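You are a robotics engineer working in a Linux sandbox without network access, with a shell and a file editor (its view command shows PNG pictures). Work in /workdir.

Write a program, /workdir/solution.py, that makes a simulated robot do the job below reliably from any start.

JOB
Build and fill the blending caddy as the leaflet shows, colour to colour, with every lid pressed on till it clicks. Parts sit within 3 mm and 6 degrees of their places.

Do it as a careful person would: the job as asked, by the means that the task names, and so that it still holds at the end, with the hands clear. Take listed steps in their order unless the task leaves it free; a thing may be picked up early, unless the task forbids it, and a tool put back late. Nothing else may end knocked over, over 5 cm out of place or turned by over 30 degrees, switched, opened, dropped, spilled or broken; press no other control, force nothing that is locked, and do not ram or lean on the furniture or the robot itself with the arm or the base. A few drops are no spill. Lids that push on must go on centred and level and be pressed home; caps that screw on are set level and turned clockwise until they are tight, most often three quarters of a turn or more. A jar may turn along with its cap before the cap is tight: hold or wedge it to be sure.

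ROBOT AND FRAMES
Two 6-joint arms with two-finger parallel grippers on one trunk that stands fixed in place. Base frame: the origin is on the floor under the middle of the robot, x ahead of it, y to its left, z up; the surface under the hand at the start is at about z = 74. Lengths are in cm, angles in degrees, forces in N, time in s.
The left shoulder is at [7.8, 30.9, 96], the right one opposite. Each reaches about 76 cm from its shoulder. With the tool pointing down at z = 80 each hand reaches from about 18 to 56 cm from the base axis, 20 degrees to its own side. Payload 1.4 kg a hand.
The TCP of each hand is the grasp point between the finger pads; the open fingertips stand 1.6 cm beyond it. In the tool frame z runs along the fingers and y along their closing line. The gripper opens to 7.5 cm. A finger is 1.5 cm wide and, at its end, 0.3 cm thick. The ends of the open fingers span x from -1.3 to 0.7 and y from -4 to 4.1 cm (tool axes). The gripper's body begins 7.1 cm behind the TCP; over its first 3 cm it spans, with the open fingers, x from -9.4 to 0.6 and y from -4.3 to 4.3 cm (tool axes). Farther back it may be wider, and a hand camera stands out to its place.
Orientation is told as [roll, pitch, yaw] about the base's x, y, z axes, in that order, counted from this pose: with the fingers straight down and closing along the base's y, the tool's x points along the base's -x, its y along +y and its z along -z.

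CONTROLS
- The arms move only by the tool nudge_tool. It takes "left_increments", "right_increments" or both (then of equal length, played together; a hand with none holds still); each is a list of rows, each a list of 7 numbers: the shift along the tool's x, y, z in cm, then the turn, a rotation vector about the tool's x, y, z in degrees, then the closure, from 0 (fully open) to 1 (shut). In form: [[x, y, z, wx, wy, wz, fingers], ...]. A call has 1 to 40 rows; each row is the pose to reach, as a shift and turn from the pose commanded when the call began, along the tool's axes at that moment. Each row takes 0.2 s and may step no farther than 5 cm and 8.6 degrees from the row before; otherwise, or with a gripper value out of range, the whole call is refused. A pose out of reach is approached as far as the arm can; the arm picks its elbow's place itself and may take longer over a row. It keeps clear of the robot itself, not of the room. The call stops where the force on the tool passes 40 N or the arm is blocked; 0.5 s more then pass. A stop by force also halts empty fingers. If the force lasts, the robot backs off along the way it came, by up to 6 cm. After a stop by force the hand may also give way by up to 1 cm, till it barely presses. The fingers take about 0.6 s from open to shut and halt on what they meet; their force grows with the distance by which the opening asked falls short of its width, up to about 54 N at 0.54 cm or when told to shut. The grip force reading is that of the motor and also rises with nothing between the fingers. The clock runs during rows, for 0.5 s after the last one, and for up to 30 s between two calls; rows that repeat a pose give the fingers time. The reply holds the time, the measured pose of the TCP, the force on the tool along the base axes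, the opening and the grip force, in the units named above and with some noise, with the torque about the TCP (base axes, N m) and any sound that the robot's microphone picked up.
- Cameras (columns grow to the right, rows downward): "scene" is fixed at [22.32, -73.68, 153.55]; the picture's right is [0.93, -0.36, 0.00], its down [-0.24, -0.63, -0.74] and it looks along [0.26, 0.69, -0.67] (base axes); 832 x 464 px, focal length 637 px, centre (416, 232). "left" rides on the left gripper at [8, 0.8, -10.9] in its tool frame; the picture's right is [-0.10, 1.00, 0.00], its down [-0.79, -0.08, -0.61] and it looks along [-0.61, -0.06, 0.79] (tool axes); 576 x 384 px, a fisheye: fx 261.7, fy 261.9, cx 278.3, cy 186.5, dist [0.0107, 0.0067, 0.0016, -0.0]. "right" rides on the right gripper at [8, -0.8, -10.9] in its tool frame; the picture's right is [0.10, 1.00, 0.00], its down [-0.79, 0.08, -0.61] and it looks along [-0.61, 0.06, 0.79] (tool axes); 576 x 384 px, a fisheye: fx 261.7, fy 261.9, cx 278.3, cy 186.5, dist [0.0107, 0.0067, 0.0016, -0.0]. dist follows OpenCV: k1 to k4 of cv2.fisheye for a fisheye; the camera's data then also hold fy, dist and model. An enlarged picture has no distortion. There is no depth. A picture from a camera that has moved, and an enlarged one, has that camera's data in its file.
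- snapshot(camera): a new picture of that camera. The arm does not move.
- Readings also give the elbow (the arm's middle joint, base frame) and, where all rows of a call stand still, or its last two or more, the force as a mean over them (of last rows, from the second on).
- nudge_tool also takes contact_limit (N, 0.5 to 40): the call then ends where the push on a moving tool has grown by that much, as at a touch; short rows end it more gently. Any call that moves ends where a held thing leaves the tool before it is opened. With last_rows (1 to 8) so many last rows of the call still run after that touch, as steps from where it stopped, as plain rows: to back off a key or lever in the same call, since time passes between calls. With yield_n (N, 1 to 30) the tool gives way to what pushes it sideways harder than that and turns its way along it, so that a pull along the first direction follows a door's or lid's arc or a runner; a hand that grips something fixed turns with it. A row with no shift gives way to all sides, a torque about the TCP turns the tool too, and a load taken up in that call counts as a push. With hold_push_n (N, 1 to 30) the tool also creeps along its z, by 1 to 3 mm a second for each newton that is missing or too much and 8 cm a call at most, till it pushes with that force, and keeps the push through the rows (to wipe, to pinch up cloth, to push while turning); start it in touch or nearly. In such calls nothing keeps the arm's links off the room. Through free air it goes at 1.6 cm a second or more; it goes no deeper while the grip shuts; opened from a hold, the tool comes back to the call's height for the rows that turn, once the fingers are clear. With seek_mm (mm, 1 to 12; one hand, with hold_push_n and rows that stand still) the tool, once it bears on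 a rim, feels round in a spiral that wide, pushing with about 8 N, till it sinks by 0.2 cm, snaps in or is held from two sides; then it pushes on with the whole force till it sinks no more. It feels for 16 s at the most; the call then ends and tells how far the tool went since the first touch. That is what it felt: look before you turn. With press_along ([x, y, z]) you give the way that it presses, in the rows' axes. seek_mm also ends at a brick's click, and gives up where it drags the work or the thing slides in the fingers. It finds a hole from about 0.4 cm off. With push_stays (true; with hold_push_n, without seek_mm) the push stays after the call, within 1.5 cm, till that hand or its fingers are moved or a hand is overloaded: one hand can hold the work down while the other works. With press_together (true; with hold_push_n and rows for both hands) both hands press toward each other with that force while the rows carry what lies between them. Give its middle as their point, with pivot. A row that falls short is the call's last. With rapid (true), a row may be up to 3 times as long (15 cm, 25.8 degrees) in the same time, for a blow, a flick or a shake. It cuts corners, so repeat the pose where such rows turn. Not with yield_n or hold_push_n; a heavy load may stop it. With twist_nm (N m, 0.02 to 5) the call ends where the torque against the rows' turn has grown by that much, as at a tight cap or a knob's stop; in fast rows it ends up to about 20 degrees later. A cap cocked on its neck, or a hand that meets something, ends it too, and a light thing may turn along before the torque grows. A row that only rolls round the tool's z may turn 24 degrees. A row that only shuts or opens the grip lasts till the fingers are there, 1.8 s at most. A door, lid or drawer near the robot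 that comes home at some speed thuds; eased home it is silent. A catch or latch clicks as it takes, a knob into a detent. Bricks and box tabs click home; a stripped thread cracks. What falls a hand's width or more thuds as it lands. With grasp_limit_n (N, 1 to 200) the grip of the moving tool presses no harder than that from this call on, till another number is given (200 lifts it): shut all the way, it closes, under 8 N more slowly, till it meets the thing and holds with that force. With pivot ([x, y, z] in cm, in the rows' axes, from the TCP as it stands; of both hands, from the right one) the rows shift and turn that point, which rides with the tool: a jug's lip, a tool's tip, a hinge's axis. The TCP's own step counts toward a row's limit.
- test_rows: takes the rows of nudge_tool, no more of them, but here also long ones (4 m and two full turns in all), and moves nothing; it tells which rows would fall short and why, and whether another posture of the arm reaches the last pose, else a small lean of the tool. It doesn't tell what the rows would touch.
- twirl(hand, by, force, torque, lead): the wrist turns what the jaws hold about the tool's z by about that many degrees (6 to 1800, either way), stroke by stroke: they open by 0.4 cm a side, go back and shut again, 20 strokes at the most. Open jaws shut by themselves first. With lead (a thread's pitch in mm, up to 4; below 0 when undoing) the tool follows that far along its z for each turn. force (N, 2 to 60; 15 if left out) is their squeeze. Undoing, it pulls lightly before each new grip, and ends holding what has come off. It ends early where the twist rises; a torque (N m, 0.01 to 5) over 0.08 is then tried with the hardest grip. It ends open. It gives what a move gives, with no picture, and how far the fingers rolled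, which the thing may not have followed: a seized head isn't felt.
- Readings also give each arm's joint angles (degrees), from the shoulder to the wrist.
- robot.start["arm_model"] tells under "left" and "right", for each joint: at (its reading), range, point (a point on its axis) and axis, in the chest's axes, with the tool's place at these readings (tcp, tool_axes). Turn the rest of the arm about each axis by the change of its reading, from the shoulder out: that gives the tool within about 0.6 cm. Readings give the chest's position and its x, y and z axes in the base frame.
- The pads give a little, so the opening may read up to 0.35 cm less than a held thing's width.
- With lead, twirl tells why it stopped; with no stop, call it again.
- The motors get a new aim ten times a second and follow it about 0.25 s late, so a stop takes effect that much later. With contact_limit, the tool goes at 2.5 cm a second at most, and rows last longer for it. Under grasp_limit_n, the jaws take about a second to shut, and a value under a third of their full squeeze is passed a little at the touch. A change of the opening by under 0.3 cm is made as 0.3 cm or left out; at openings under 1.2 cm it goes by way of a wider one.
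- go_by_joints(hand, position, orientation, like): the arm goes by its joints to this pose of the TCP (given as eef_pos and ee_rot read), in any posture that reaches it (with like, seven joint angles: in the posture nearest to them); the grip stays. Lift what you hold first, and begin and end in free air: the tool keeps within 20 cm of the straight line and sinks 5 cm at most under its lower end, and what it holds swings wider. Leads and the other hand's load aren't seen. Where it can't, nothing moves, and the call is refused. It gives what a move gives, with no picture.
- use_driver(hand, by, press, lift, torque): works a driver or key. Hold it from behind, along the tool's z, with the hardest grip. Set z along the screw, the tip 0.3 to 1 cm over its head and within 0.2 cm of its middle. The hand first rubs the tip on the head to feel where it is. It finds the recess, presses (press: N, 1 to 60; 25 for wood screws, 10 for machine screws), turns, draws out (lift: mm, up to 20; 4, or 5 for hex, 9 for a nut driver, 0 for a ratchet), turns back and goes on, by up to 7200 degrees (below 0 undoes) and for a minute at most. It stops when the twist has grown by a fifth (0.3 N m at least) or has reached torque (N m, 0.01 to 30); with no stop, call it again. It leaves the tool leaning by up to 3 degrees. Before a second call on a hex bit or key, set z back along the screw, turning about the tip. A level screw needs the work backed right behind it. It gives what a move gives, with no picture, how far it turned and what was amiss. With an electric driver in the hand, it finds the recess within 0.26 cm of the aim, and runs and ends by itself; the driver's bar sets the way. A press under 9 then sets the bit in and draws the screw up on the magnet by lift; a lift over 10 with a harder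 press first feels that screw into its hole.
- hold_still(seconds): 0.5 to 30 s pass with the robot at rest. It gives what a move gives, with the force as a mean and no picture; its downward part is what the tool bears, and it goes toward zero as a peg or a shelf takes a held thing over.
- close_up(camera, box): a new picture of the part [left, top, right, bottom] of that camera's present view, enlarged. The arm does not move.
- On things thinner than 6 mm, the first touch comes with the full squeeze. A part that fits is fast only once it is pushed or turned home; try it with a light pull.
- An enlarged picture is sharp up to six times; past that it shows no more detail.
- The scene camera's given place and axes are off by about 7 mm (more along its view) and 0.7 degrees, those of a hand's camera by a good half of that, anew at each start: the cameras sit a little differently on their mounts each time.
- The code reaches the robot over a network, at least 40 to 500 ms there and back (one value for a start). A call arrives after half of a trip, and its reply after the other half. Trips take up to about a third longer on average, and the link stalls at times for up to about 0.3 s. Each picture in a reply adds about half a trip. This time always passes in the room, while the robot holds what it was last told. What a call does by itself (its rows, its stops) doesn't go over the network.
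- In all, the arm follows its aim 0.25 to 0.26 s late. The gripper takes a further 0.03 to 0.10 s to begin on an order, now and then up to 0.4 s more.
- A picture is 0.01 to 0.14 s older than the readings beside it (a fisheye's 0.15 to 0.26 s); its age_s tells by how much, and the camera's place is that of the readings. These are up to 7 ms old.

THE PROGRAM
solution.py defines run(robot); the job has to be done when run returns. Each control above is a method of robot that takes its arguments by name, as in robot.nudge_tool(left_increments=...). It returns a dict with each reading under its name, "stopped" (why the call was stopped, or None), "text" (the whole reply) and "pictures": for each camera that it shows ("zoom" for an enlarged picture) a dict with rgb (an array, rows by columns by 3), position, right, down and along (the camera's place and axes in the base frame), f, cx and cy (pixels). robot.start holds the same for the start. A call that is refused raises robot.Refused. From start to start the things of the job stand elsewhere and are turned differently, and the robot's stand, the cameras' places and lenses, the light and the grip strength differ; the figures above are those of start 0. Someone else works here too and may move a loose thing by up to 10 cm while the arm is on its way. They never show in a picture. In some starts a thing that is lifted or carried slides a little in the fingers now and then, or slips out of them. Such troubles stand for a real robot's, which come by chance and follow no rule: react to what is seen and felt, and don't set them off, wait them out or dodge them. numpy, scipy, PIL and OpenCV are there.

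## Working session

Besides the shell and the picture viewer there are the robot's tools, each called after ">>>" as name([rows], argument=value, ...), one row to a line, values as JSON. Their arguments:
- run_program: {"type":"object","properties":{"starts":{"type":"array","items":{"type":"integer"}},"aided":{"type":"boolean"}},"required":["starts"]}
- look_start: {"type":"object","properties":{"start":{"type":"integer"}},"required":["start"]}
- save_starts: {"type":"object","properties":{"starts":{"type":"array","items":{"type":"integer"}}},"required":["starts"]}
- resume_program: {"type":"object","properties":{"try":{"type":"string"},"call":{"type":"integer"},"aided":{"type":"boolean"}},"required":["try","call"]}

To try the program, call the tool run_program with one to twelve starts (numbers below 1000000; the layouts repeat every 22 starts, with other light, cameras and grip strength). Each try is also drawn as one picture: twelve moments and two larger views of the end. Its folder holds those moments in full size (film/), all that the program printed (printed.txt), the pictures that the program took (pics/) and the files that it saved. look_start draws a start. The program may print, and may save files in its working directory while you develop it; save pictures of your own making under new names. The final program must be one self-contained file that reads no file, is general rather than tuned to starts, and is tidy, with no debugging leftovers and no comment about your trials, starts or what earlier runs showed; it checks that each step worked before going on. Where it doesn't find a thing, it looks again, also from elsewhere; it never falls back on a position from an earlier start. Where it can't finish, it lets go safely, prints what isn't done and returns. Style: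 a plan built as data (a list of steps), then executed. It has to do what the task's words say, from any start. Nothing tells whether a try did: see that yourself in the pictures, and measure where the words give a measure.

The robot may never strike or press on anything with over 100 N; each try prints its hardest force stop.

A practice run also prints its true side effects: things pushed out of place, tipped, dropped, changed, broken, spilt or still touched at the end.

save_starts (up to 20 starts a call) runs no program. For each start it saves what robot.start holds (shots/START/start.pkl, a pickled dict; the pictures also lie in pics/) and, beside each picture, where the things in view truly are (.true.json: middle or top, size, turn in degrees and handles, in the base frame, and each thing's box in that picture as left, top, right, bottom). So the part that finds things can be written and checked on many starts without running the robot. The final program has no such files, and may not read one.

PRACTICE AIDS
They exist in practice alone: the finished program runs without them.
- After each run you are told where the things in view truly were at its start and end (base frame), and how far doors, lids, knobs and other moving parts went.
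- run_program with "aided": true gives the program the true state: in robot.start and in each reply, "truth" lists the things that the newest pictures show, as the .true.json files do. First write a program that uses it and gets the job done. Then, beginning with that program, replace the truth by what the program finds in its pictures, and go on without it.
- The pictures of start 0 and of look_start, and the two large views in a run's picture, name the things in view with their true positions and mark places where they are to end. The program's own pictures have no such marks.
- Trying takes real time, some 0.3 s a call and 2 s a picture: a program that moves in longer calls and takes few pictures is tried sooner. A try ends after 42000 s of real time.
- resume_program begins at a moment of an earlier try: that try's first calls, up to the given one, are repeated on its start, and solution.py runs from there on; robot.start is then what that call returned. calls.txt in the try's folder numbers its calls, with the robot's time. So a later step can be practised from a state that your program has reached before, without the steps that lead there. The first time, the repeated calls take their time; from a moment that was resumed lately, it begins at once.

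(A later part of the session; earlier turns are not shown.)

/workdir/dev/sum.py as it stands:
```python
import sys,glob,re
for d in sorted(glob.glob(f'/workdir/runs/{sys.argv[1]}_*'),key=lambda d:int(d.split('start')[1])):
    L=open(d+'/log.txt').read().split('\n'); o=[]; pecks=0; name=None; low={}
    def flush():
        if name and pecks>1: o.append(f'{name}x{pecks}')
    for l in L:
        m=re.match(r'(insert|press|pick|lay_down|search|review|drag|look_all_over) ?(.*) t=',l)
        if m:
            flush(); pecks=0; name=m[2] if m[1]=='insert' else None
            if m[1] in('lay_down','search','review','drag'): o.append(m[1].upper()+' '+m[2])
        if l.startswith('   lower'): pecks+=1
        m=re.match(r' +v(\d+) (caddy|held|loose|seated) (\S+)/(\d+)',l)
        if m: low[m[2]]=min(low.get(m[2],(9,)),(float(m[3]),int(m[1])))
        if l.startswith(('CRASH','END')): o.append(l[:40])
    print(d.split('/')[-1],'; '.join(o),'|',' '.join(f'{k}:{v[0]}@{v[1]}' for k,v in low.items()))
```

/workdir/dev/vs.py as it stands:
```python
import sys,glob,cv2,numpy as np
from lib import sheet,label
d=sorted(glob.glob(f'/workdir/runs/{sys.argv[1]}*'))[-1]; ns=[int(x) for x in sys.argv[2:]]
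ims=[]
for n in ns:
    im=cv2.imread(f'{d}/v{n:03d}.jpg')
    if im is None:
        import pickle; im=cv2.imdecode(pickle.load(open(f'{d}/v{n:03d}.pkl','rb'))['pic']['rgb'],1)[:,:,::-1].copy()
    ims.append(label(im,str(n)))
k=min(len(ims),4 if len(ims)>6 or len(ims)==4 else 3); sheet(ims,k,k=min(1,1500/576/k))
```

>>> run_program(starts=[0,2,3,4,5,7,8,10,11,12,13,14], aided=true)

```text
start 0: the program ran to its end; ended at 1634 s after 795 calls; force stops 0; side effects: none; picture: runs/021_start0/film.png
truly, at the start (base frame, cm): caddy base middle [52.0, 0.7, 75.0], turned -89.0 degrees; pink ink cube middle [50.4, 25.3, 75.9], turned 83.0 degrees; pink mini blender middle [56.5, -30.9, 80.0], turned -90.0 degrees; orange ink cube middle [41.2, 36.4, 75.9], turned 30.0 degrees; orange mini blender middle [56.5, -17.1, 80.0], turned -90.0 degrees; yellow ink cube middle [56.1, 32.3, 75.9], turned -114.0 degrees; yellow mini blender middle [56.5, -35.5, 80.0], turned -90.0 degrees; teal ink cube middle [37.5, 21.4, 75.9], turned -100.0 degrees; teal mini blender middle [56.5, -21.7, 80.0], turned -90.0 degrees; purple ink cube middle [47.5, 37.3, 75.9], turned 176.0 degrees; purple mini blender middle [56.5, -26.3, 80.0], turned -90.0 degrees; wooden upright middle [47.5, -20.3, 79.3], turned -90.0 degrees; wooden upright middle [47.5, -32.3, 79.3], turned -90.0 degrees; tool rail middle [39.2, -26.3, 76.2], turned -90.0 degrees; pink lid middle [52.8, 17.7, 75.4], turned 115.0 degrees; orange lid middle [43.3, 20.4, 75.4], turned 145.0 degrees
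truly, at the end (base frame, cm): caddy base middle [33.4, 1.5, 75.0], turned -89.0 degrees; pink ink cube middle [30.4, 9.8, 76.4], turned 91.0 degrees; pink mini blender middle [36.7, 10.2, 81.8], turned -37.0 degrees; orange ink cube middle [30.5, 5.6, 76.4], turned 1.0 degrees; orange mini blender middle [36.8, 6.0, 81.8], turned -66.0 degrees; yellow ink cube middle [30.6, 1.5, 76.4], turned -179.0 degrees; yellow mini blender middle [36.8, 1.8, 81.8], turned -43.0 degrees; teal ink cube middle [30.6, -2.8, 76.4], turned -179.0 degrees; teal mini blender middle [36.9, -2.4, 81.8], turned -59.0 degrees; purple ink cube middle [30.7, -7.0, 76.4], turned 91.0 degrees; purple mini blender middle [36.9, -6.8, 81.8], turned -73.0 degrees; wooden upright middle [37.0, -9.6, 79.1], turned -89.0 degrees; wooden upright middle [36.5, 12.8, 79.1], turned -89.0 degrees; tool rail middle [36.8, 1.7, 82.8], turned -89.0 degrees; pink lid middle [30.4, 9.8, 77.4], turned 91.0 degrees; orange lid middle [30.5, 5.6, 77.4], turned 91.0 degrees
Trying to hang the purple blender in the rail: the base is not where it was.
Done: the caddy is built and filled.

start 2: the program ran to its end; ended at 1350 s after 770 calls; force stops 0; side effects: none; picture: runs/021_start2/film.png
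truly, at the start (base frame, cm): caddy base middle [51.7, 4.9, 75.0], turned -158.0 degrees; pink ink cube middle [34.9, 21.9, 75.5], turned -57.0 degrees; pink mini blender middle [57.5, -27.4, 80.0], turned -96.0 degrees; orange ink cube middle [50.6, 44.6, 75.9], turned -141.0 degrees; orange mini blender middle [59.0, -13.7, 80.0], turned -96.0 degrees; yellow ink cube middle [55.9, 34.1, 75.9], turned -177.0 degrees; yellow mini blender middle [57.0, -32.0, 80.0], turned -96.0 degrees; teal ink cube middle [43.1, 47.0, 75.9], turned -129.0 degrees; teal mini blender middle [58.5, -18.2, 80.0], turned -96.0 degrees; purple ink cube middle [45.0, 36.5, 75.9], turned 147.0 degrees; purple mini blender middle [58.0, -22.8, 80.0], turned -96.0 degrees; wooden upright middle [49.7, -15.9, 79.3], turned -96.0 degrees; wooden upright middle [48.4, -27.8, 79.3], turned -96.0 degrees; tool rail middle [40.8, -20.9, 76.2], turned -96.0 degrees; pink lid middle [56.0, 26.3, 75.4], turned -95.0 degrees; orange lid middle [43.5, 25.4, 75.4], turned -58.0 degrees
truly, at the end (base frame, cm): caddy base middle [38.9, 1.3, 75.0], turned -177.0 degrees; pink ink cube middle [47.2, 4.6, 76.4], turned -177.0 degrees; pink mini blender middle [47.6, -1.4, 81.8], turned -77.0 degrees; orange ink cube middle [43.0, 4.5, 76.4], turned -177.0 degrees; orange mini blender middle [43.3, -1.6, 81.8], turned -99.0 degrees; yellow ink cube middle [38.7, 4.2, 76.4], turned -177.0 degrees; yellow mini blender middle [39.2, -1.8, 81.8], turned -59.0 degrees; teal ink cube middle [34.7, 4.0, 76.4], turned 93.0 degrees; teal mini blender middle [34.8, -2.0, 81.8], turned -53.0 degrees; purple ink cube middle [30.4, 3.8, 76.4], turned 93.0 degrees; purple mini blender middle [30.7, -2.3, 81.8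], turned -61.0 degrees; wooden upright middle [50.3, -1.4, 79.1], turned -177.0 degrees; wooden upright middle [27.9, -2.5, 79.1], turned 3.0 degrees; tool rail middle [39.1, -1.9, 82.8], turned -177.0 degrees; pink lid middle [47.2, 4.6, 77.4], turned -87.0 degrees; orange lid middle [43.0, 4.5, 77.4], turned -87.0 degrees
Done: the caddy is built and filled.

start 3: the program ran to its end; ended at 1406 s after 881 calls; force stops 0; side effects: none; picture: runs/021_start3/film.png
truly, at the start (base frame, cm): caddy base middle [50.3, 6.2, 75.0], turned 158.0 degrees; pink ink cube middle [43.2, 32.1, 75.9], turned -63.0 degrees; pink mini blender middle [55.0, -29.9, 80.0], turned -103.0 degrees; orange ink cube middle [41.0, 40.7, 75.9], turned -110.0 degrees; orange mini blender middle [58.1, -16.5, 80.0], turned -103.0 degrees; yellow ink cube middle [51.4, 47.1, 75.9], turned -3.0 degrees; yellow mini blender middle [53.9, -34.4, 80.0], turned -103.0 degrees; teal ink cube middle [50.6, 29.3, 75.9], turned 155.0 degrees; teal mini blender middle [57.0, -21.0, 80.0], turned -103.0 degrees; purple ink cube middle [54.8, 39.1, 75.9], turned -21.0 degrees; purple mini blender middle [56.0, -25.5, 80.0], turned -103.0 degrees; wooden upright middle [48.6, -17.6, 79.3], turned -103.0 degrees; wooden upright middle [45.9, -29.3, 79.3], turned -103.0 degrees; tool rail middle [39.1, -21.6, 76.2], turned -103.0 degrees; pink lid middle [35.8, 31.7, 75.4], turned 151.0 degrees; orange lid middle [50.3, 23.5, 75.4], turned 79.0 degrees
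truly, at the end (base frame, cm): caddy base middle [39.5, 5.7, 75.0], turned 143.0 degrees; pink ink cube middle [48.0, 2.8, 76.4], turned -128.0 degrees; pink mini blender middle [44.2, -2.0, 81.8], turned -62.0 degrees; orange ink cube middle [44.6, 5.4, 76.4], turned -127.0 degrees; orange mini blender middle [40.9, 0.7, 81.8], turned -91.0 degrees; yellow ink cube middle [41.3, 7.9, 76.4], turned -37.0 degrees; yellow mini blender middle [37.5, 3.3, 81.8], turned -53.0 degrees; teal mini blender middle [34.3, 5.6, 81.8], turned -61.0 degrees; purple ink cube middle [34.6, 13.0, 76.4], turned -38.0 degrees; purple mini blender middle [30.9, 8.2, 81.8], turned -61.0 degrees; wooden upright middle [46.4, -3.8, 79.1], turned -38.0 degrees; wooden upright middle [28.6, 9.9, 79.1], turned -38.0 degrees; tool rail middle [37.5, 3.1, 82.8], turned 142.0 degrees; pink lid middle [48.0, 2.8, 77.4], turned 52.0 degrees; orange lid middle [44.6, 5.4, 77.4], turned 53.0 degrees; yellow lid middle [41.3, 7.9, 77.4], turned -38.0 degrees
Sliding the base: the base is not where it was.
Sliding the base: the base is not where it was.
Sliding the base: stopped in row 5 (left hand): the force on the tool changed by as much as was asked; the commanded pose now lies on the row's line, as far along as the tool got.
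Trying to draw the base within reach: stopped in row 21 (left hand): the arm was blocked; the commanded pose is now the measured one.
Done: the caddy is built and filled.

start 4: the program ran to its end; ended at 1652 s after 814 calls; force stops 0; side effects: none; picture: runs/021_start4/film.png
truly, at the start (base frame, cm): caddy base middle [49.6, -3.7, 75.0], turned -97.0 degrees; pink ink cube middle [51.5, 36.9, 75.9], turned -68.0 degrees; pink mini blender middle [57.3, -43.5, 80.0], turned -97.0 degrees; orange ink cube middle [38.5, 29.6, 75.9], turned -10.0 degrees; orange mini blender middle [59.1, -29.8, 80.0], turned -97.0 degrees; yellow ink cube middle [41.9, 15.5, 75.9], turned -113.0 degrees; yellow mini blender middle [56.7, -48.1, 80.0], turned -97.0 degrees; teal ink cube middle [44.5, 35.5, 75.9], turned -163.0 degrees; teal mini blender middle [58.5, -34.4, 80.0], turned -97.0 degrees; purple ink cube middle [34.5, 23.9, 75.5], turned 18.0 degrees; purple mini blender middle [57.9, -38.9, 80.0], turned -97.0 degrees; wooden upright middle [49.7, -31.8, 79.3], turned -97.0 degrees; wooden upright middle [48.2, -43.7, 79.3], turned -97.0 degrees; tool rail middle [40.7, -36.7, 76.2], turned -97.0 degrees; pink lid middle [54.1, 15.1, 75.4], turned -130.0 degrees; orange lid middle [37.0, 38.0, 75.1], turned 106.0 degrees
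truly, at the end (base frame, cm): caddy base middle [33.1, -4.3, 75.0], turned -91.0 degrees; pink ink cube middle [30.3, 4.1, 76.4], turned -91.0 degrees; pink mini blender middle [36.7, 4.2, 81.8], turned -60.0 degrees; orange ink cube middle [30.3, 0.0, 76.4], turned -91.0 degrees; orange mini blender middle [36.6, 0.0, 81.8], turned -45.0 degrees; yellow ink cube middle [30.3, -4.3, 76.4], turned 179.0 degrees; yellow mini blender middle [36.5, -4.3, 81.8], turned -52.0 degrees; teal ink cube middle [30.2, -8.5, 76.4], turned 89.0 degrees; teal mini blender middle [36.5, -8.4, 81.8], turned -74.0 degrees; purple ink cube middle [30.1, -12.7, 76.4], turned -1.0 degrees; purple mini blender middle [36.4, -12.8, 81.8], turned -74.0 degrees; wooden upright middle [36.6, 6.9, 79.1], turned -91.0 degrees; wooden upright middle [36.3, -15.5, 79.1], turned -91.0 degrees; tool rail middle [36.5, -4.3, 82.8], turned 89.0 degrees; pink lid middle [30.3, 4.1, 77.4], turned 179.0 degrees; orange lid middle [30.3, 0.0, 77.4], turned -1.0 degrees
Done: the caddy is built and filled.

start 5: the program ran to its end; ended at 1590 s after 895 calls; force stops 0; side effects: none; picture: runs/021_start5/film.png
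truly, at the start (base frame, cm): caddy base middle [39.7, 11.2, 75.0], turned -86.0 degrees; pink ink cube middle [31.9, 32.1, 75.9], turned -50.0 degrees; pink mini blender middle [45.8, -28.2, 80.0], turned -105.0 degrees; orange ink cube middle [26.3, 43.6, 75.9], turned 69.0 degrees; orange mini blender middle [49.4, -14.9, 80.0], turned -105.0 degrees; yellow ink cube middle [39.6, 35.1, 75.9], turned 71.0 degrees; yellow mini blender middle [44.6, -32.7, 80.0], turned -105.0 degrees; teal ink cube middle [36.6, 51.5, 75.9], turned 101.0 degrees; teal mini blender middle [48.2, -19.3, 80.0], turned -105.0 degrees; purple ink cube middle [35.6, 40.8, 75.9], turned 63.0 degrees; purple mini blender middle [47.0, -23.8, 80.0], turned -105.0 degrees; wooden upright middle [39.9, -15.6, 79.3], turned -105.0 degrees; wooden upright middle [36.8, -27.2, 79.3], turned -105.0 degrees; tool rail middle [30.3, -19.2, 76.2], turned -105.0 degrees; pink lid middle [50.3, 31.6, 75.4], turned -147.0 degrees; orange lid middle [42.5, 27.9, 75.4], turned 84.0 degrees
truly, at the end (base frame, cm): caddy base middle [29.8, 8.4, 75.0], turned -86.0 degrees; pink ink cube middle [26.3, 16.6, 76.4], turned -86.0 degrees; pink mini blender middle [32.6, 17.2, 81.8], turned -16.0 degrees; orange ink cube middle [26.5, 12.4, 76.4], turned -86.0 degrees; orange mini blender middle [32.7, 12.9, 81.8], turned -62.0 degrees; yellow ink cube middle [26.9, 8.3, 76.4], turned 4.0 degrees; yellow mini blender middle [33.0, 8.8, 81.8], turned -32.0 degrees; teal ink cube middle [27.2, 4.0, 76.4], turned 4.0 degrees; teal mini blender middle [33.3, 4.6, 81.8], turned -54.0 degrees; purple ink cube middle [27.5, -0.1, 76.4], turned -86.0 degrees; purple mini blender middle [33.6, 0.4, 81.8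], turned -108.0 degrees; wooden upright middle [32.4, 19.9, 79.1], turned -86.0 degrees; wooden upright middle [33.8, -2.5, 79.1], turned -86.0 degrees; tool rail middle [33.1, 8.7, 82.8], turned -86.0 degrees; pink lid middle [26.3, 16.6, 77.4], turned 94.0 degrees; orange lid middle [26.5, 12.4, 77.4], turned 94.0 degrees
Trying to set the orange ink cube in its pocket: the orange cube cannot be set in as it is held.
Done: the caddy is built and filled.

start 7: the program ran to its end; ended at 1261 s after 764 calls; force stops 0; side effects: none; picture: runs/021_start7/film.png
truly, at the start (base frame, cm): caddy base middle [47.3, 7.2, 75.0], turned -92.0 degrees; pink ink cube middle [53.3, 48.5, 75.8], turned 39.0 degrees; pink mini blender middle [52.5, -33.8, 80.0], turned -104.0 degrees; orange ink cube middle [36.6, 39.2, 75.9], turned 45.0 degrees; orange mini blender middle [56.0, -20.4, 80.0], turned -104.0 degrees; yellow ink cube middle [51.0, 38.3, 75.9], turned -86.0 degrees; yellow mini blender middle [51.4, -38.3, 80.0], turned -104.0 degrees; teal ink cube middle [30.9, 22.8, 75.8], turned 44.0 degrees; teal mini blender middle [54.8, -24.9, 80.0], turned -104.0 degrees; purple ink cube middle [28.0, 39.0, 75.0], turned -102.0 degrees; purple mini blender middle [53.7, -29.4, 80.0], turned -104.0 degrees; wooden upright middle [46.4, -21.3, 79.3], turned -104.0 degrees; wooden upright middle [43.5, -32.9, 79.3], turned -104.0 degrees; tool rail middle [36.9, -25.1, 76.2], turned -104.0 degrees; pink lid middle [54.3, 27.2, 75.4], turned -97.0 degrees; orange lid middle [43.5, 26.0, 75.4], turned -85.0 degrees
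truly, at the end (base frame, cm): caddy base middle [32.4, 2.0, 75.0], turned -78.0 degrees; pink ink cube middle [27.8, 9.6, 76.4], turned -78.0 degrees; pink mini blender middle [33.9, 10.9, 81.8], turned -48.0 degrees; orange ink cube middle [28.7, 5.6, 76.4], turned -78.0 degrees; orange mini blender middle [34.7, 6.9, 81.8], turned -86.0 degrees; yellow ink cube middle [29.6, 1.5, 76.4], turned -168.0 degrees; yellow mini blender middle [35.6, 2.9, 81.8], turned -39.0 degrees; teal ink cube middle [30.5, -2.7, 76.4], turned -78.0 degrees; teal mini blender middle [36.5, -1.2, 81.8], turned -76.0 degrees; purple ink cube middle [31.3, -6.8, 76.4], turned -78.0 degrees; purple mini blender middle [37.3, -5.4, 81.8], turned -78.0 degrees; wooden upright middle [33.3, 13.7, 79.1], turned -78.0 degrees; wooden upright middle [38.0, -8.2, 79.1], turned -78.0 degrees; tool rail middle [35.6, 2.8, 82.8], turned -78.0 degrees; pink lid middle [27.8, 9.6, 77.4], turned -168.0 degrees; orange lid middle [28.7, 5.6, 77.4], turned -78.0 degrees
Trying to set the purple ink cube in its pocket: there is no clear way for the arm.
Trying to set the purple ink cube in its pocket: there is no clear way for the arm.
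Trying to set the purple ink cube in its pocket: there is no clear way for the arm.
Done: the caddy is built and filled.

start 8: the program ran to its end; ended at 1379 s after 836 calls; force stops 0; side effects: none; picture: runs/021_start8/film.png
truly, at the start (base frame, cm): caddy base middle [39.8, -1.9, 75.0], turned -164.0 degrees; pink ink cube middle [34.7, 43.4, 75.7], turned -24.0 degrees; pink mini blender middle [45.8, -36.7, 80.0], turned -105.0 degrees; orange ink cube middle [26.9, 38.7, 75.9], turned -66.0 degrees; orange mini blender middle [49.4, -23.3, 80.0], turned -105.0 degrees; yellow ink cube middle [39.8, 40.5, 75.9], turned 89.0 degrees; yellow mini blender middle [44.6, -41.1, 80.0], turned -105.0 degrees; teal ink cube middle [29.9, 21.1, 75.9], turned -96.0 degrees; teal mini blender middle [48.2, -27.8, 80.0], turned -105.0 degrees; purple ink cube middle [28.6, 29.5, 75.9], turned 149.0 degrees; purple mini blender middle [47.0, -32.2, 80.0], turned -105.0 degrees; wooden upright middle [39.9, -24.1, 79.3], turned -105.0 degrees; wooden upright middle [36.7, -35.7, 79.3], turned -105.0 degrees; tool rail middle [30.3, -27.7, 76.2], turned -105.0 degrees; pink lid middle [47.1, 22.0, 75.4], turned -128.0 degrees; orange lid middle [39.4, 18.1, 75.4], turned 4.0 degrees
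truly, at the end (base frame, cm): caddy base middle [38.6, -3.3, 75.0], turned -160.0 degrees; pink ink cube middle [45.5, 2.2, 76.4], turned -160.0 degrees; pink mini blender middle [47.8, -3.5, 81.8], turned -56.0 degrees; orange ink cube middle [41.5, 0.7, 76.4], turned -70.0 degrees; orange mini blender middle [43.7, -4.9, 81.8], turned -62.0 degrees; yellow ink cube middle [37.7, -0.6, 76.4], turned 20.0 degrees; yellow mini blender middle [39.8, -6.3, 81.8], turned -57.0 degrees; teal ink cube middle [33.7, -2.1, 76.4], turned -160.0 degrees; teal mini blender middle [35.8, -7.6, 81.8], turned -71.0 degrees; purple ink cube middle [29.8, -3.5, 76.4], turned 20.0 degrees; purple mini blender middle [31.8, -9.1, 81.8], turned -63.0 degrees; wooden upright middle [29.2, -10.2, 79.1], turned -160.0 degrees; wooden upright middle [50.2, -2.6, 79.1], turned -160.0 degrees; tool rail middle [39.7, -6.3, 82.8], turned -160.0 degrees; pink lid middle [45.5, 2.2, 77.4], turned -160.0 degrees; orange lid middle [41.5, 0.7, 77.4], turned -70.0 degrees
Sliding the base: stopped in row 3 (right hand): the held thing left the tool; the commanded pose is now the measured one.
Done: the caddy is built and filled.

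start 10: the program ran to its end; ended at 654 s after 352 calls; force stops 0; side effects: none; picture: runs/021_start10/film.png
truly, at the start (base frame, cm): caddy base middle [49.1, 1.7, 75.0], turned -102.0 degrees; pink ink cube middle [47.9, 24.6, 75.9], turned -100.0 degrees; pink mini blender middle [51.5, -30.9, 80.0], turned -90.0 degrees; orange ink cube middle [43.5, 39.1, 75.9], turned 94.0 degrees; orange mini blender middle [51.5, -17.1, 80.0], turned -90.0 degrees; yellow ink cube middle [53.7, 33.7, 75.9], turned -89.0 degrees; yellow mini blender middle [51.5, -35.5, 80.0], turned -90.0 degrees; teal ink cube middle [40.7, 21.4, 75.9], turned 101.0 degrees; teal mini blender middle [51.5, -21.7, 80.0], turned -90.0 degrees; purple ink cube middle [30.1, 35.2, 75.0], turned -87.0 degrees; purple mini blender middle [51.5, -26.3, 80.0], turned -90.0 degrees; wooden upright middle [42.5, -20.3, 79.3], turned -90.0 degrees; wooden upright middle [42.5, -32.3, 79.3], turned -90.0 degrees; tool rail middle [34.2, -26.3, 76.2], turned -90.0 degrees; pink lid middle [55.6, 19.7, 75.4], turned 126.0 degrees; orange lid middle [36.8, 26.7, 75.4], turned 173.0 degrees
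truly, at the end (base frame, cm): caddy base middle [31.4, 1.3, 75.0], turned -85.0 degrees; pink ink cube middle [27.9, 9.4, 76.4], turned -175.0 degrees; pink mini blender middle [51.5, -30.9, 80.0], turned -90.0 degrees; orange ink cube middle [28.2, 5.1, 76.4], turned 5.0 degrees; orange mini blender middle [51.5, -17.1, 80.0], turned -90.0 degrees; yellow ink cube middle [28.5, 1.1, 76.4], turned -175.0 degrees; yellow mini blender middle [51.5, -35.5, 80.0], turned -90.0 degrees; teal ink cube middle [28.9, -3.1, 76.4], turned 5.0 degrees; teal mini blender middle [51.5, -21.7, 80.0], turned -90.0 degrees; purple ink cube middle [29.3, -7.4, 76.4], turned 95.0 degrees; purple mini blender middle [51.5, -26.3, 80.0], turned -90.0 degrees; wooden upright middle [42.5, -20.3, 79.3], turned -90.0 degrees; wooden upright middle [42.5, -32.3, 79.3], turned -90.0 degrees; tool rail middle [34.2, -26.3, 76.2], turned -90.0 degrees; pink lid middle [27.9, 9.4, 77.4], turned 6.0 degrees; orange lid middle [28.2, 5.1, 77.4], turned 95.0 degrees
Trying to press the yellow lid on: stopped in row 16 (left hand): the held thing left the tool; the commanded pose is now the measured one.
Trying to press the yellow lid on: stopped in row 5 (left hand): the held thing left the tool; the commanded pose is now the measured one.
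Trying to press the yellow lid on: there is no way to take the yellow lid to its place.
Trying to press the yellow lid on: there is no way to take the yellow lid to its place.
Trying to press the yellow lid on: there is no way to take the yellow lid to its place.
Trying to press the yellow lid on: there is no way to take the yellow lid to its place.
Trying to press the yellow lid on: there is no way to take the yellow lid to its place.
Trying to press the yellow lid on: there is no way to take the yellow lid to its place.
Trying to press the yellow lid on: there is no way to take the yellow lid to its place.
Not done: press the yellow lid on; press the teal lid on; press the purple lid on; stand the first upright in its slot; stand the second upright in its slot; lay the rail on the uprights; hang the pink blender in the rail; hang the orange blender in the rail; hang the yellow blender in the rail; hang the teal blender in the rail; hang the purple blender in the rail; look the caddy over

start 11: the program ran to its end; ended at 206 s after 95 calls; force stops 0; side effects: bc pink cube is still touched; picture: runs/021_start11/film.png
truly, at the start (base frame, cm): caddy base middle [49.7, 11.6, 75.0], turned -82.0 degrees; pink ink cube middle [43.0, 37.3, 75.9], turned -86.0 degrees; pink mini blender middle [52.2, -25.4, 80.0], turned -96.0 degrees; orange ink cube middle [31.3, 44.7, 75.9], turned 79.0 degrees; orange mini blender middle [53.5, -11.6, 80.0], turned -96.0 degrees; yellow ink cube middle [54.1, 39.2, 75.9], turned -117.0 degrees; yellow mini blender middle [51.7, -29.9, 80.0], turned -96.0 degrees; teal ink cube middle [35.7, 30.3, 75.9], turned -46.0 degrees; teal mini blender middle [53.1, -16.2, 80.0], turned -96.0 degrees; purple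 ink cube middle [36.5, 43.4, 75.9], turned 166.0 degrees; purple mini blender middle [52.6, -20.8, 80.0], turned -96.0 degrees; wooden upright middle [44.2, -13.9, 79.3], turned -96.0 degrees; wooden upright middle [43.1, -25.9, 79.3], turned -96.0 degrees; tool rail middle [35.4, -19.1, 76.2], turned -96.0 degrees; pink lid middle [33.8, 36.5, 75.4], turned 126.0 degrees; orange lid middle [30.3, 51.8, 75.2], turned -128.0 degrees
truly, at the end (base frame, cm): caddy base middle [31.9, 8.2, 75.0], turned -81.0 degrees; pink ink cube middle [28.7, 45.3, 97.0], turned -53.0 degrees; pink mini blender middle [52.2, -25.4, 80.0], turned -96.0 degrees; orange ink cube middle [31.3, 44.7, 75.9], turned 79.0 degrees; orange mini blender middle [53.5, -11.6, 80.0], turned -96.0 degrees; yellow ink cube middle [54.1, 39.2, 75.9], turned -117.0 degrees; yellow mini blender middle [51.7, -29.9, 80.0], turned -96.0 degrees; teal ink cube middle [35.7, 30.3, 75.9], turned -46.0 degrees; teal mini blender middle [53.1, -16.2, 80.0], turned -96.0 degrees; purple ink cube middle [36.5, 43.4, 75.9], turned 166.0 degrees; purple mini blender middle [52.6, -20.8, 80.0], turned -96.0 degrees; wooden upright middle [44.2, -13.9, 79.3], turned -96.0 degrees; wooden upright middle [43.1, -25.9, 79.3], turned -96.0 degrees; tool rail middle [35.4, -19.1, 76.2], turned -96.0 degrees; pink lid middle [33.8, 36.5, 75.4], turned 126.0 degrees; orange lid middle [30.3, 51.8, 75.2], turned -128.0 degrees
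Trying to set the pink ink cube in its pocket: stopped in row 5 (left hand): the held thing left the tool; the commanded pose is now the measured one.
Trying to set the pink ink cube in its pocket: there is no way to take the pink cube to its place.
Trying to set the pink ink cube in its pocket: there is no way to take the pink cube to its place.
Trying to set the pink ink cube in its pocket: there is no way to take the pink cube to its place.
Trying to set the pink ink cube in its pocket: there is no way to take the pink cube to its place.
Trying to set the pink ink cube in its pocket: there is no way to take the pink cube to its place.
Trying to set the pink ink cube in its pocket: there is no way to take the pink cube to its place.
Trying to set the pink ink cube in its pocket: there is no way to take the pink cube to its place.
Trying to set the pink ink cube in its pocket: there is no way to take the pink cube to its place.
Not done: set the pink ink cube in its pocket; set the orange ink cube in its pocket; set the yellow ink cube in its pocket; set the teal ink cube in its pocket; set the purple ink cube in its pocket; press the pink lid on; press the orange lid on; press the yellow lid on; press the teal lid on; press the purple lid on; stand the first upright in its slot; stand the second upright in its slot; lay the rail on the uprights; hang the pink blender in the rail; hang the orange blender in the rail; hang the yellow blender in the rail; hang the teal blender in the rail; hang the purple blender in the rail; look the caddy over

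start 12: the program ran to its end; ended at 1999 s after 1029 calls; force stops 0; side effects: none; picture: runs/021_start12/film.png
truly, at the start (base frame, cm): caddy base middle [45.7, -6.8, 75.0], turned 174.0 degrees; pink ink cube middle [44.6, 35.5, 75.9], turned -75.0 degrees; pink mini blender middle [51.1, -41.0, 80.0], turned -104.0 degrees; orange ink cube middle [32.5, 29.5, 75.9], turned 146.0 degrees; orange mini blender middle [54.5, -27.6, 80.0], turned -104.0 degrees; yellow ink cube middle [55.9, 28.9, 75.9], turned 0.0 degrees; yellow mini blender middle [50.0, -45.4, 80.0], turned -104.0 degrees; teal ink cube middle [31.7, 12.0, 75.6], turned -42.0 degrees; teal mini blender middle [53.4, -32.1, 80.0], turned -104.0 degrees; purple ink cube middle [39.6, 28.5, 75.9], turned -70.0 degrees; purple mini blender middle [52.2, -36.5, 80.0], turned -104.0 degrees; wooden upright middle [45.0, -28.5, 79.3], turned -104.0 degrees; wooden upright middle [42.0, -40.1, 79.3], turned -104.0 degrees; tool rail middle [35.5, -32.3, 76.2], turned -104.0 degrees; pink lid middle [53.2, 13.7, 75.4], turned -65.0 degrees; orange lid middle [44.9, 15.8, 75.4], turned -85.0 degrees
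truly, at the end (base frame, cm): caddy base middle [37.2, -4.9, 75.0], turned -168.0 degrees; pink ink cube middle [44.9, -0.3, 76.4], turned -168.0 degrees; pink mini blender middle [46.3, -6.3, 81.8], turned -52.0 degrees; orange ink cube middle [40.8, -1.2, 76.4], turned 102.0 degrees; orange mini blender middle [42.2, -7.1, 81.8], turned -74.0 degrees; yellow ink cube middle [36.7, -2.0, 76.4], turned -168.0 degrees; yellow mini blender middle [38.0, -8.0, 81.8], turned -46.0 degrees; teal ink cube middle [32.5, -2.9, 76.4], turned -78.0 degrees; teal mini blender middle [33.8, -9.0, 81.8], turned -35.0 degrees; purple ink cube middle [28.4, -3.8, 76.4], turned -168.0 degrees; purple mini blender middle [29.7, -9.9, 81.8], turned -69.0 degrees; wooden upright middle [48.9, -5.8, 79.1], turned 12.0 degrees; wooden upright middle [27.0, -10.4, 79.1], turned 12.0 degrees; tool rail middle [38.0, -8.1, 82.8], turned -168.0 degrees; pink lid middle [44.9, -0.3, 77.4], turned -78.0 degrees; orange lid middle [40.8, -1.2, 77.4], turned -78.0 degrees
Trying to set the teal ink cube in its pocket: the teal cube is not where it was.
Trying to stand the first upright in its slot: the first upright is not seen in the hand.
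Trying to stand the first upright in its slot: the first upright is not seen in the hand.
Trying to stand the first upright in its slot: a move was refused: row 1 steps farther than a row can; nothing moved.
Trying to stand the first upright in its slot: the base is not where it was.
Trying to lay the rail on the uprights: the rail sits awry.
Trying to hang the orange blender in the rail: stopped in row 7 (right hand): the held thing left the tool; the commanded pose is now the measured one.
Done: the caddy is built and filled.

start 13: the program ran to its end; ended at 1595 s after 798 calls; force stops 0; side effects: none; picture: runs/021_start13/film.png
truly, at the start (base frame, cm): caddy base middle [37.4, 7.6, 75.0], turned 6.0 degrees; pink ink cube middle [37.4, 35.2, 75.9], turned 105.0 degrees; pink mini blender middle [47.3, -22.3, 80.0], turned -95.0 degrees; orange ink cube middle [23.9, 47.1, 75.6], turned 143.0 degrees; orange mini blender middle [48.5, -8.6, 80.0], turned -95.0 degrees; yellow ink cube middle [31.8, 50.4, 75.9], turned -111.0 degrees; yellow mini blender middle [46.9, -26.9, 80.0], turned -95.0 degrees; teal ink cube middle [25.9, 29.1, 75.9], turned 21.0 degrees; teal mini blender middle [48.1, -13.2, 80.0], turned -95.0 degrees; purple ink cube middle [37.3, 47.5, 75.9], turned 174.0 degrees; purple mini blender middle [47.7, -17.7, 80.0], turned -95.0 degrees; wooden upright middle [39.3, -10.9, 79.3], turned -95.0 degrees; wooden upright middle [38.2, -22.9, 79.3], turned -95.0 degrees; tool rail middle [30.5, -16.2, 76.2], turned -95.0 degrees; pink lid middle [46.3, 42.0, 75.4], turned -119.0 degrees; orange lid middle [40.0, 52.5, 75.3], turned -16.0 degrees
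truly, at the end (base frame, cm): caddy base middle [35.6, 5.4, 75.0], turned -7.0 degrees; pink ink cube middle [27.0, 3.5, 76.4], turned -6.0 degrees; pink mini blender middle [27.8, 9.9, 81.8], turned -28.0 degrees; orange ink cube middle [31.1, 3.0, 76.4], turned -7.0 degrees; orange mini blender middle [31.9, 9.4, 81.8], turned -66.0 degrees; yellow ink cube middle [35.3, 2.5, 76.4], turned 173.0 degrees; yellow mini blender middle [36.1, 8.9, 81.8], turned -52.0 degrees; teal ink cube middle [39.4, 2.0, 76.4], turned 84.0 degrees; teal mini blender middle [40.3, 8.4, 81.8], turned -79.0 degrees; purple ink cube middle [43.7, 1.5, 76.4], turned 173.0 degrees; purple mini blender middle [44.5, 7.9, 81.8], turned -65.0 degrees; wooden upright middle [24.9, 10.1, 79.1], turned -7.0 degrees; wooden upright middle [47.1, 7.4, 79.1], turned -7.0 degrees; tool rail middle [36.0, 8.8, 82.8], turned 173.0 degrees; pink lid middle [27.0, 3.5, 77.4], turned 173.0 degrees; orange lid middle [31.1, 3.0, 77.4], turned -97.0 degrees
Done: the caddy is built and filled.

start 14: the program ran to its end; ended at 1362 s after 788 calls; force stops 0; side effects: none; picture: runs/021_start14/film.png
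truly, at the start (base frame, cm): caddy base middle [44.3, 12.6, 75.0], turned -88.0 degrees; pink ink cube middle [43.0, 37.3, 75.9], turned -86.0 degrees; pink mini blender middle [49.2, -26.5, 80.0], turned -109.0 degrees; orange ink cube middle [28.5, 42.7, 75.0], turned 134.0 degrees; orange mini blender middle [53.6, -13.4, 80.0], turned -109.0 degrees; yellow ink cube middle [50.0, 37.1, 75.9], turned 23.0 degrees; yellow mini blender middle [47.7, -30.8, 80.0], turned -109.0 degrees; teal ink cube middle [37.1, 32.0, 75.9], turned 118.0 degrees; teal mini blender middle [52.2, -17.7, 80.0], turned -109.0 degrees; purple ink cube middle [36.3, 43.1, 75.9], turned 59.0 degrees; purple mini blender middle [50.7, -22.1, 80.0], turned -109.0 degrees; wooden upright middle [44.1, -13.5, 79.3], turned -109.0 degrees; wooden upright middle [40.2, -24.9, 79.3], turned -109.0 degrees; tool rail middle [34.3, -16.6, 76.2], turned -109.0 degrees; pink lid middle [48.6, 29.0, 75.4], turned 19.0 degrees; orange lid middle [43.0, 31.3, 75.4], turned -87.0 degrees
truly, at the end (base frame, cm): caddy base middle [28.4, 10.6, 75.0], turned -91.0 degrees; pink ink cube middle [25.6, 19.0, 76.4], turned -91.0 degrees; pink mini blender middle [32.0, 19.1, 81.8], turned -33.0 degrees; orange ink cube middle [25.7, 14.9, 76.4], turned 179.0 degrees; orange mini blender middle [31.9, 14.9, 81.8], turned -69.0 degrees; yellow ink cube middle [25.5, 10.6, 76.4], turned -1.0 degrees; yellow mini blender middle [31.7, 10.6, 81.8], turned -63.0 degrees; teal ink cube middle [25.5, 6.4, 76.4], turned -1.0 degrees; teal mini blender middle [31.7, 6.4, 81.8], turned -55.0 degrees; purple ink cube middle [25.3, 2.2, 76.4], turned -91.0 degrees; purple mini blender middle [31.5, 2.1, 81.8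], turned -93.0 degrees; wooden upright middle [31.5, -0.7, 79.1], turned -91.0 degrees; wooden upright middle [32.0, 21.7, 79.1], turned -91.0 degrees; tool rail middle [31.8, 10.5, 82.8], turned -91.0 degrees; pink lid middle [25.6, 19.0, 77.4], turned -1.0 degrees; orange lid middle [25.7, 14.9, 77.4], turned 179.0 degrees
Sliding the base: stopped in row 4 (left hand): the held thing left the tool; the commanded pose is now the measured one.
Done: the caddy is built and filled.
```

```bash
cd /workdir; python dev/sum.py 021; echo; echo == 11; cut -c1-190 runs/021_start11/log.txt | head -32; echo == 10; awk '/^pick yellow lid/{f=1} f' runs/021_start10/log.txt | cut -c1-190 | head -36
```

```text
021_start0 DRAG ; railx2; END t=1634 real=2131 cpu=90 | caddy:0.51@132 loose:0.76@122 held:0.84@108 seated:0.79@109
021_start2 DRAG ; END t=1350 real=1825 cpu=82 | caddy:0.69@132 loose:0.77@104 held:0.77@79 seated:0.72@127
021_start3 DRAG ; DRAG ; DRAG ; DRAG ; pink cubex2; orange cubex2; teal cubex2; purple cubex2; second uprightx2; REVIEW first upright; END t=1406 real=1881 cpu=99 | caddy:0.16@13 loose:0.78@132 held:0.83@96 seated:0.67@137
021_start4 DRAG ; first uprightx2; END t=1652 real=2152 cpu=90 | caddy:0.57@133 loose:0.79@117 held:0.82@102 seated:0.75@110
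021_start5 DRAG ; LAY_DOWN orange cube; LAY_DOWN yellow lid; second uprightx6; railx2; END t=1590 real=2095 cpu=94 | caddy:0.58@75 loose:0.76@137 held:0.74@122 seated:0.72@136
021_start7 DRAG ; LAY_DOWN purple cube; first uprightx2; END t=1261 real=1731 cpu=93 | caddy:0.63@100 loose:0.73@131 held:0.81@104 seated:0.78@112
021_start8 DRAG ; pink cubex2; yellow cubex4; teal cubex2; purple cubex2; END t=1379 real=1906 cpu=97 | caddy:0.71@133 loose:0.72@124 held:0.91@109 seated:0.77@141
021_start10 DRAG ; SEARCH yellow lid; SEARCH yellow lid; END t=654 real=863 cpu=64 | caddy:0.89@31 loose:0.88@35 held:0.96@42 seated:0.86@46
021_start11 DRAG ; SEARCH pink cube; END t=206 real=345 cpu=38 | caddy:0.97@17 loose:0.93@15 held:0.98@18
021_start12 DRAG ; orange cubex2; LAY_DOWN yellow cube; SEARCH teal cube; teal cubex2; LAY_DOWN first upright; LAY_DOWN first upright; LAY_DOWN first upright; first uprightx2; railx5; SEARCH orange blender; END t=1999 real=2543 cpu=115 | caddy:0.53@103 loose:0.01@37 held:0.57@96 seated:0.78@140
021_start13 DRAG ; END t=1595 real=2126 cpu=91 | caddy:0.43@29 loose:0.78@125 held:0.92@128 seated:0.73@118
021_start14 DRAG ; DRAG ; first uprightx2; second uprightx3; END t=1362 real=1792 cpu=87 | caddy:0.68@134 loose:0.74@125 held:0.78@110 seated:0.75@112

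== 11
drag  t=41 real=153 cpu=25
    v13 caddy 0.98/447 [-1.0 0.8 -0.1|-0.2 0.4 0.0]
    v14 caddy 0.98/449 [5.4 2.3 2.7|-0.3 0.6 0.0]
pick pink cube t=108 real=218 cpu=26
   grip left pitch 2 width 3.3 open 4.7 cost 0.6 at [42.16 37.19 74.88] tilt 2
    v15 loose 0.93/197 [0.1 -0.4 0.5|0.9 -0.5 -0.8]
    v16 held 0.99/180 [0.6 0.4 -1.1|-0.2 -0.9 0.1]
insert pink cube t=128 real=241 cpu=28
    v17 caddy 0.97/396 [0.7 -0.2 -0.6|0.1 -0.2 -0.0]
    v18 held 0.98/177 [-0.1 -0.3 -0.1|-0.2 1.5 0.1]
    v18 caddy 0.99/183 [-0.2 0.0 0.0|0.2 0.1 0.1]
   line [-0.8 -2.3 24.0|-2.2 -0.0 -0.5]  TRUE [-1.07 -3.09 23.5 ] yaw 0 tilt 1
   !play stopped in row 5 (left hand): the held thing left the tool; the commanded pose is now the measured one
Trying to set the pink ink cube in its pocket: stopped in row 5 (left hand): the held thing left the tool; the commanded pose is now the measured one.
search pink cube t=141 real=260 cpu=28
    v19 recognise pink cube 0.68/87 at [29.6  12.56 75.3 ] tilt 79 cpu 1.2 TRUE [27.5, 16.1, 87.0] tilt 3
    v20 recognise pink cube 0.51/108 at [24.46 13.98 76.58] tilt 104 cpu 0.7 TRUE [28.6, 45.3, 97.0] tilt 6
    v21 recognise pink cube 0.84/68 at [31.17 13.67 75.62] tilt 105 cpu 1.2 TRUE [24.0, 16.1, 86.8] tilt 12
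pick pink cube t=170 real=302 cpu=33
Trying to set the pink ink cube in its pocket: there is no way to take the pink cube to its place.
pick pink cube t=177 real=310 cpu=34
Trying to set the pink ink cube in its pocket: there is no way to take the pink cube to its place.
pick pink cube t=181 real=314 cpu=34
Trying to set the pink ink cube in its pocket: there is no way to take the pink cube to its place.
pick pink cube t=185 real=318 cpu=35
Trying to set the pink ink cube in its pocket: there is no way to take the pink cube to its place.
pick pink cube t=188 real=322 cpu=35
Trying to set the pink ink cube in its pocket: there is no way to take the pink cube to its place.
pick pink cube t=192 real=326 cpu=36
Trying to set the pink ink cube in its pocket: there is no way to take the pink cube to its place.
pick pink cube t=195 real=330 cpu=37
Trying to set the pink ink cube in its pocket: there is no way to take the pink cube to its place.
== 10
pick yellow lid t=549 real=752 cpu=43
   grip left pitch -8 width 3.3 open 4.7 cost 1.0 at [33.88 43.07 74.68] tilt 18
    v63 loose 0.96/182 [-2.2 -1.8 2.0|-0.4 -0.8 0.3]
    v64 held 1.00/174 [-0.8 0.3 -2.8|-0.0 0.9 0.1]
insert yellow lid t=570 real=773 cpu=45
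   !play stopped in row 16 (left hand): the held thing left the tool; the commanded pose is now the measured one
Trying to press the yellow lid on: stopped in row 16 (left hand): the held thing left the tool; the commanded pose is now the measured one.
search yellow lid t=580 real=784 cpu=46
    v65 recognise yellow lid 1.00/190 at [38.91 26.06 75.34] tilt 7 cpu 0.2 
pick yellow lid t=583 real=790 cpu=47
   grip left pitch -7 width 3.3 open 4.2 cost 1.6 at [38.96 26.02 74.8 ] tilt 7
    v66 loose 1.00/190 [-1.8 1.7 1.9|3.9 5.6 0.2]
    v67 held 1.00/175 [0.5 0.4 -2.2|-0.2 0.4 0.1]
insert yellow lid t=603 real=812 cpu=49
   !play stopped in row 5 (left hand): the held thing left the tool; the commanded pose is now the measured one
Trying to press the yellow lid on: stopped in row 5 (left hand): the held thing left the tool; the commanded pose is now the measured one.
search yellow lid t=611 real=818 cpu=50
    v68 recognise yellow lid 0.96/183 at [39.11 26.67 74.8 ] tilt 10 cpu 0.4 
pick yellow lid t=615 real=824 cpu=51
Trying to press the yellow lid on: there is no way to take the yellow lid to its place.
pick yellow lid t=621 real=830 cpu=53
Trying to press the yellow lid on: there is no way to take the yellow lid to its place.
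pick yellow lid t=626 real=835 cpu=55
Trying to press the yellow lid on: there is no way to take the yellow lid to its place.
pick yellow lid t=631 real=840 cpu=56
Trying to press the yellow lid on: there is no way to take the yellow lid to its place.
pick yellow lid t=636 real=845 cpu=58
Trying to press the yellow lid on: there is no way to take the yellow lid to its place.
pick yellow lid t=640 real=851 cpu=60
Trying to press the yellow lid on: there is no way to take the yellow lid to its place.
pick yellow lid t=646 real=856 cpu=62
Trying to press the yellow lid on: there is no way to take the yellow lid to its place.
Not done: press the yellow lid on; press the teal lid on; press the purple lid on; stand the first upright in its slot; stand the second upright in its slot; lay the rail on the uprights; ha
END t=654 real=863 cpu=64
```

```bash
cd /workdir/dev; tail -42 ../runs/021_start11/calls.txt | head -22 | cut -c1-200; python vs.py 021_start11 18 19 21; cp t.png t2.png; python vs.py 021_start10 65 66 68; python -c "
import cv2
cv2.imwrite('t.png',cv2.vconcat([cv2.imread('t2.png'),cv2.imread('t.png')]))"
```

```text
54 115.6 s close_up
55 117.4 s nudge_tool
56 118.7 s nudge_tool
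57 120.0 s nudge_tool
58 122.1 s nudge_tool
59 123.3 s nudge_tool
60 126.2 s nudge_tool
61 128.1 s nudge_tool
62 128.2 s close_up
63 133.4 s nudge_tool
64 133.6 s close_up
65 133.9 s close_up
66 135.7 s nudge_tool
67 137.2 s nudge_tool
68 139.3 s nudge_tool
69 140.9 s nudge_tool
70 145.5 s nudge_tool
71 145.7 s close_up
72 151.3 s nudge_tool
73 158.0 s nudge_tool
74 158.2 s close_up
75 165.5 s nudge_tool
```

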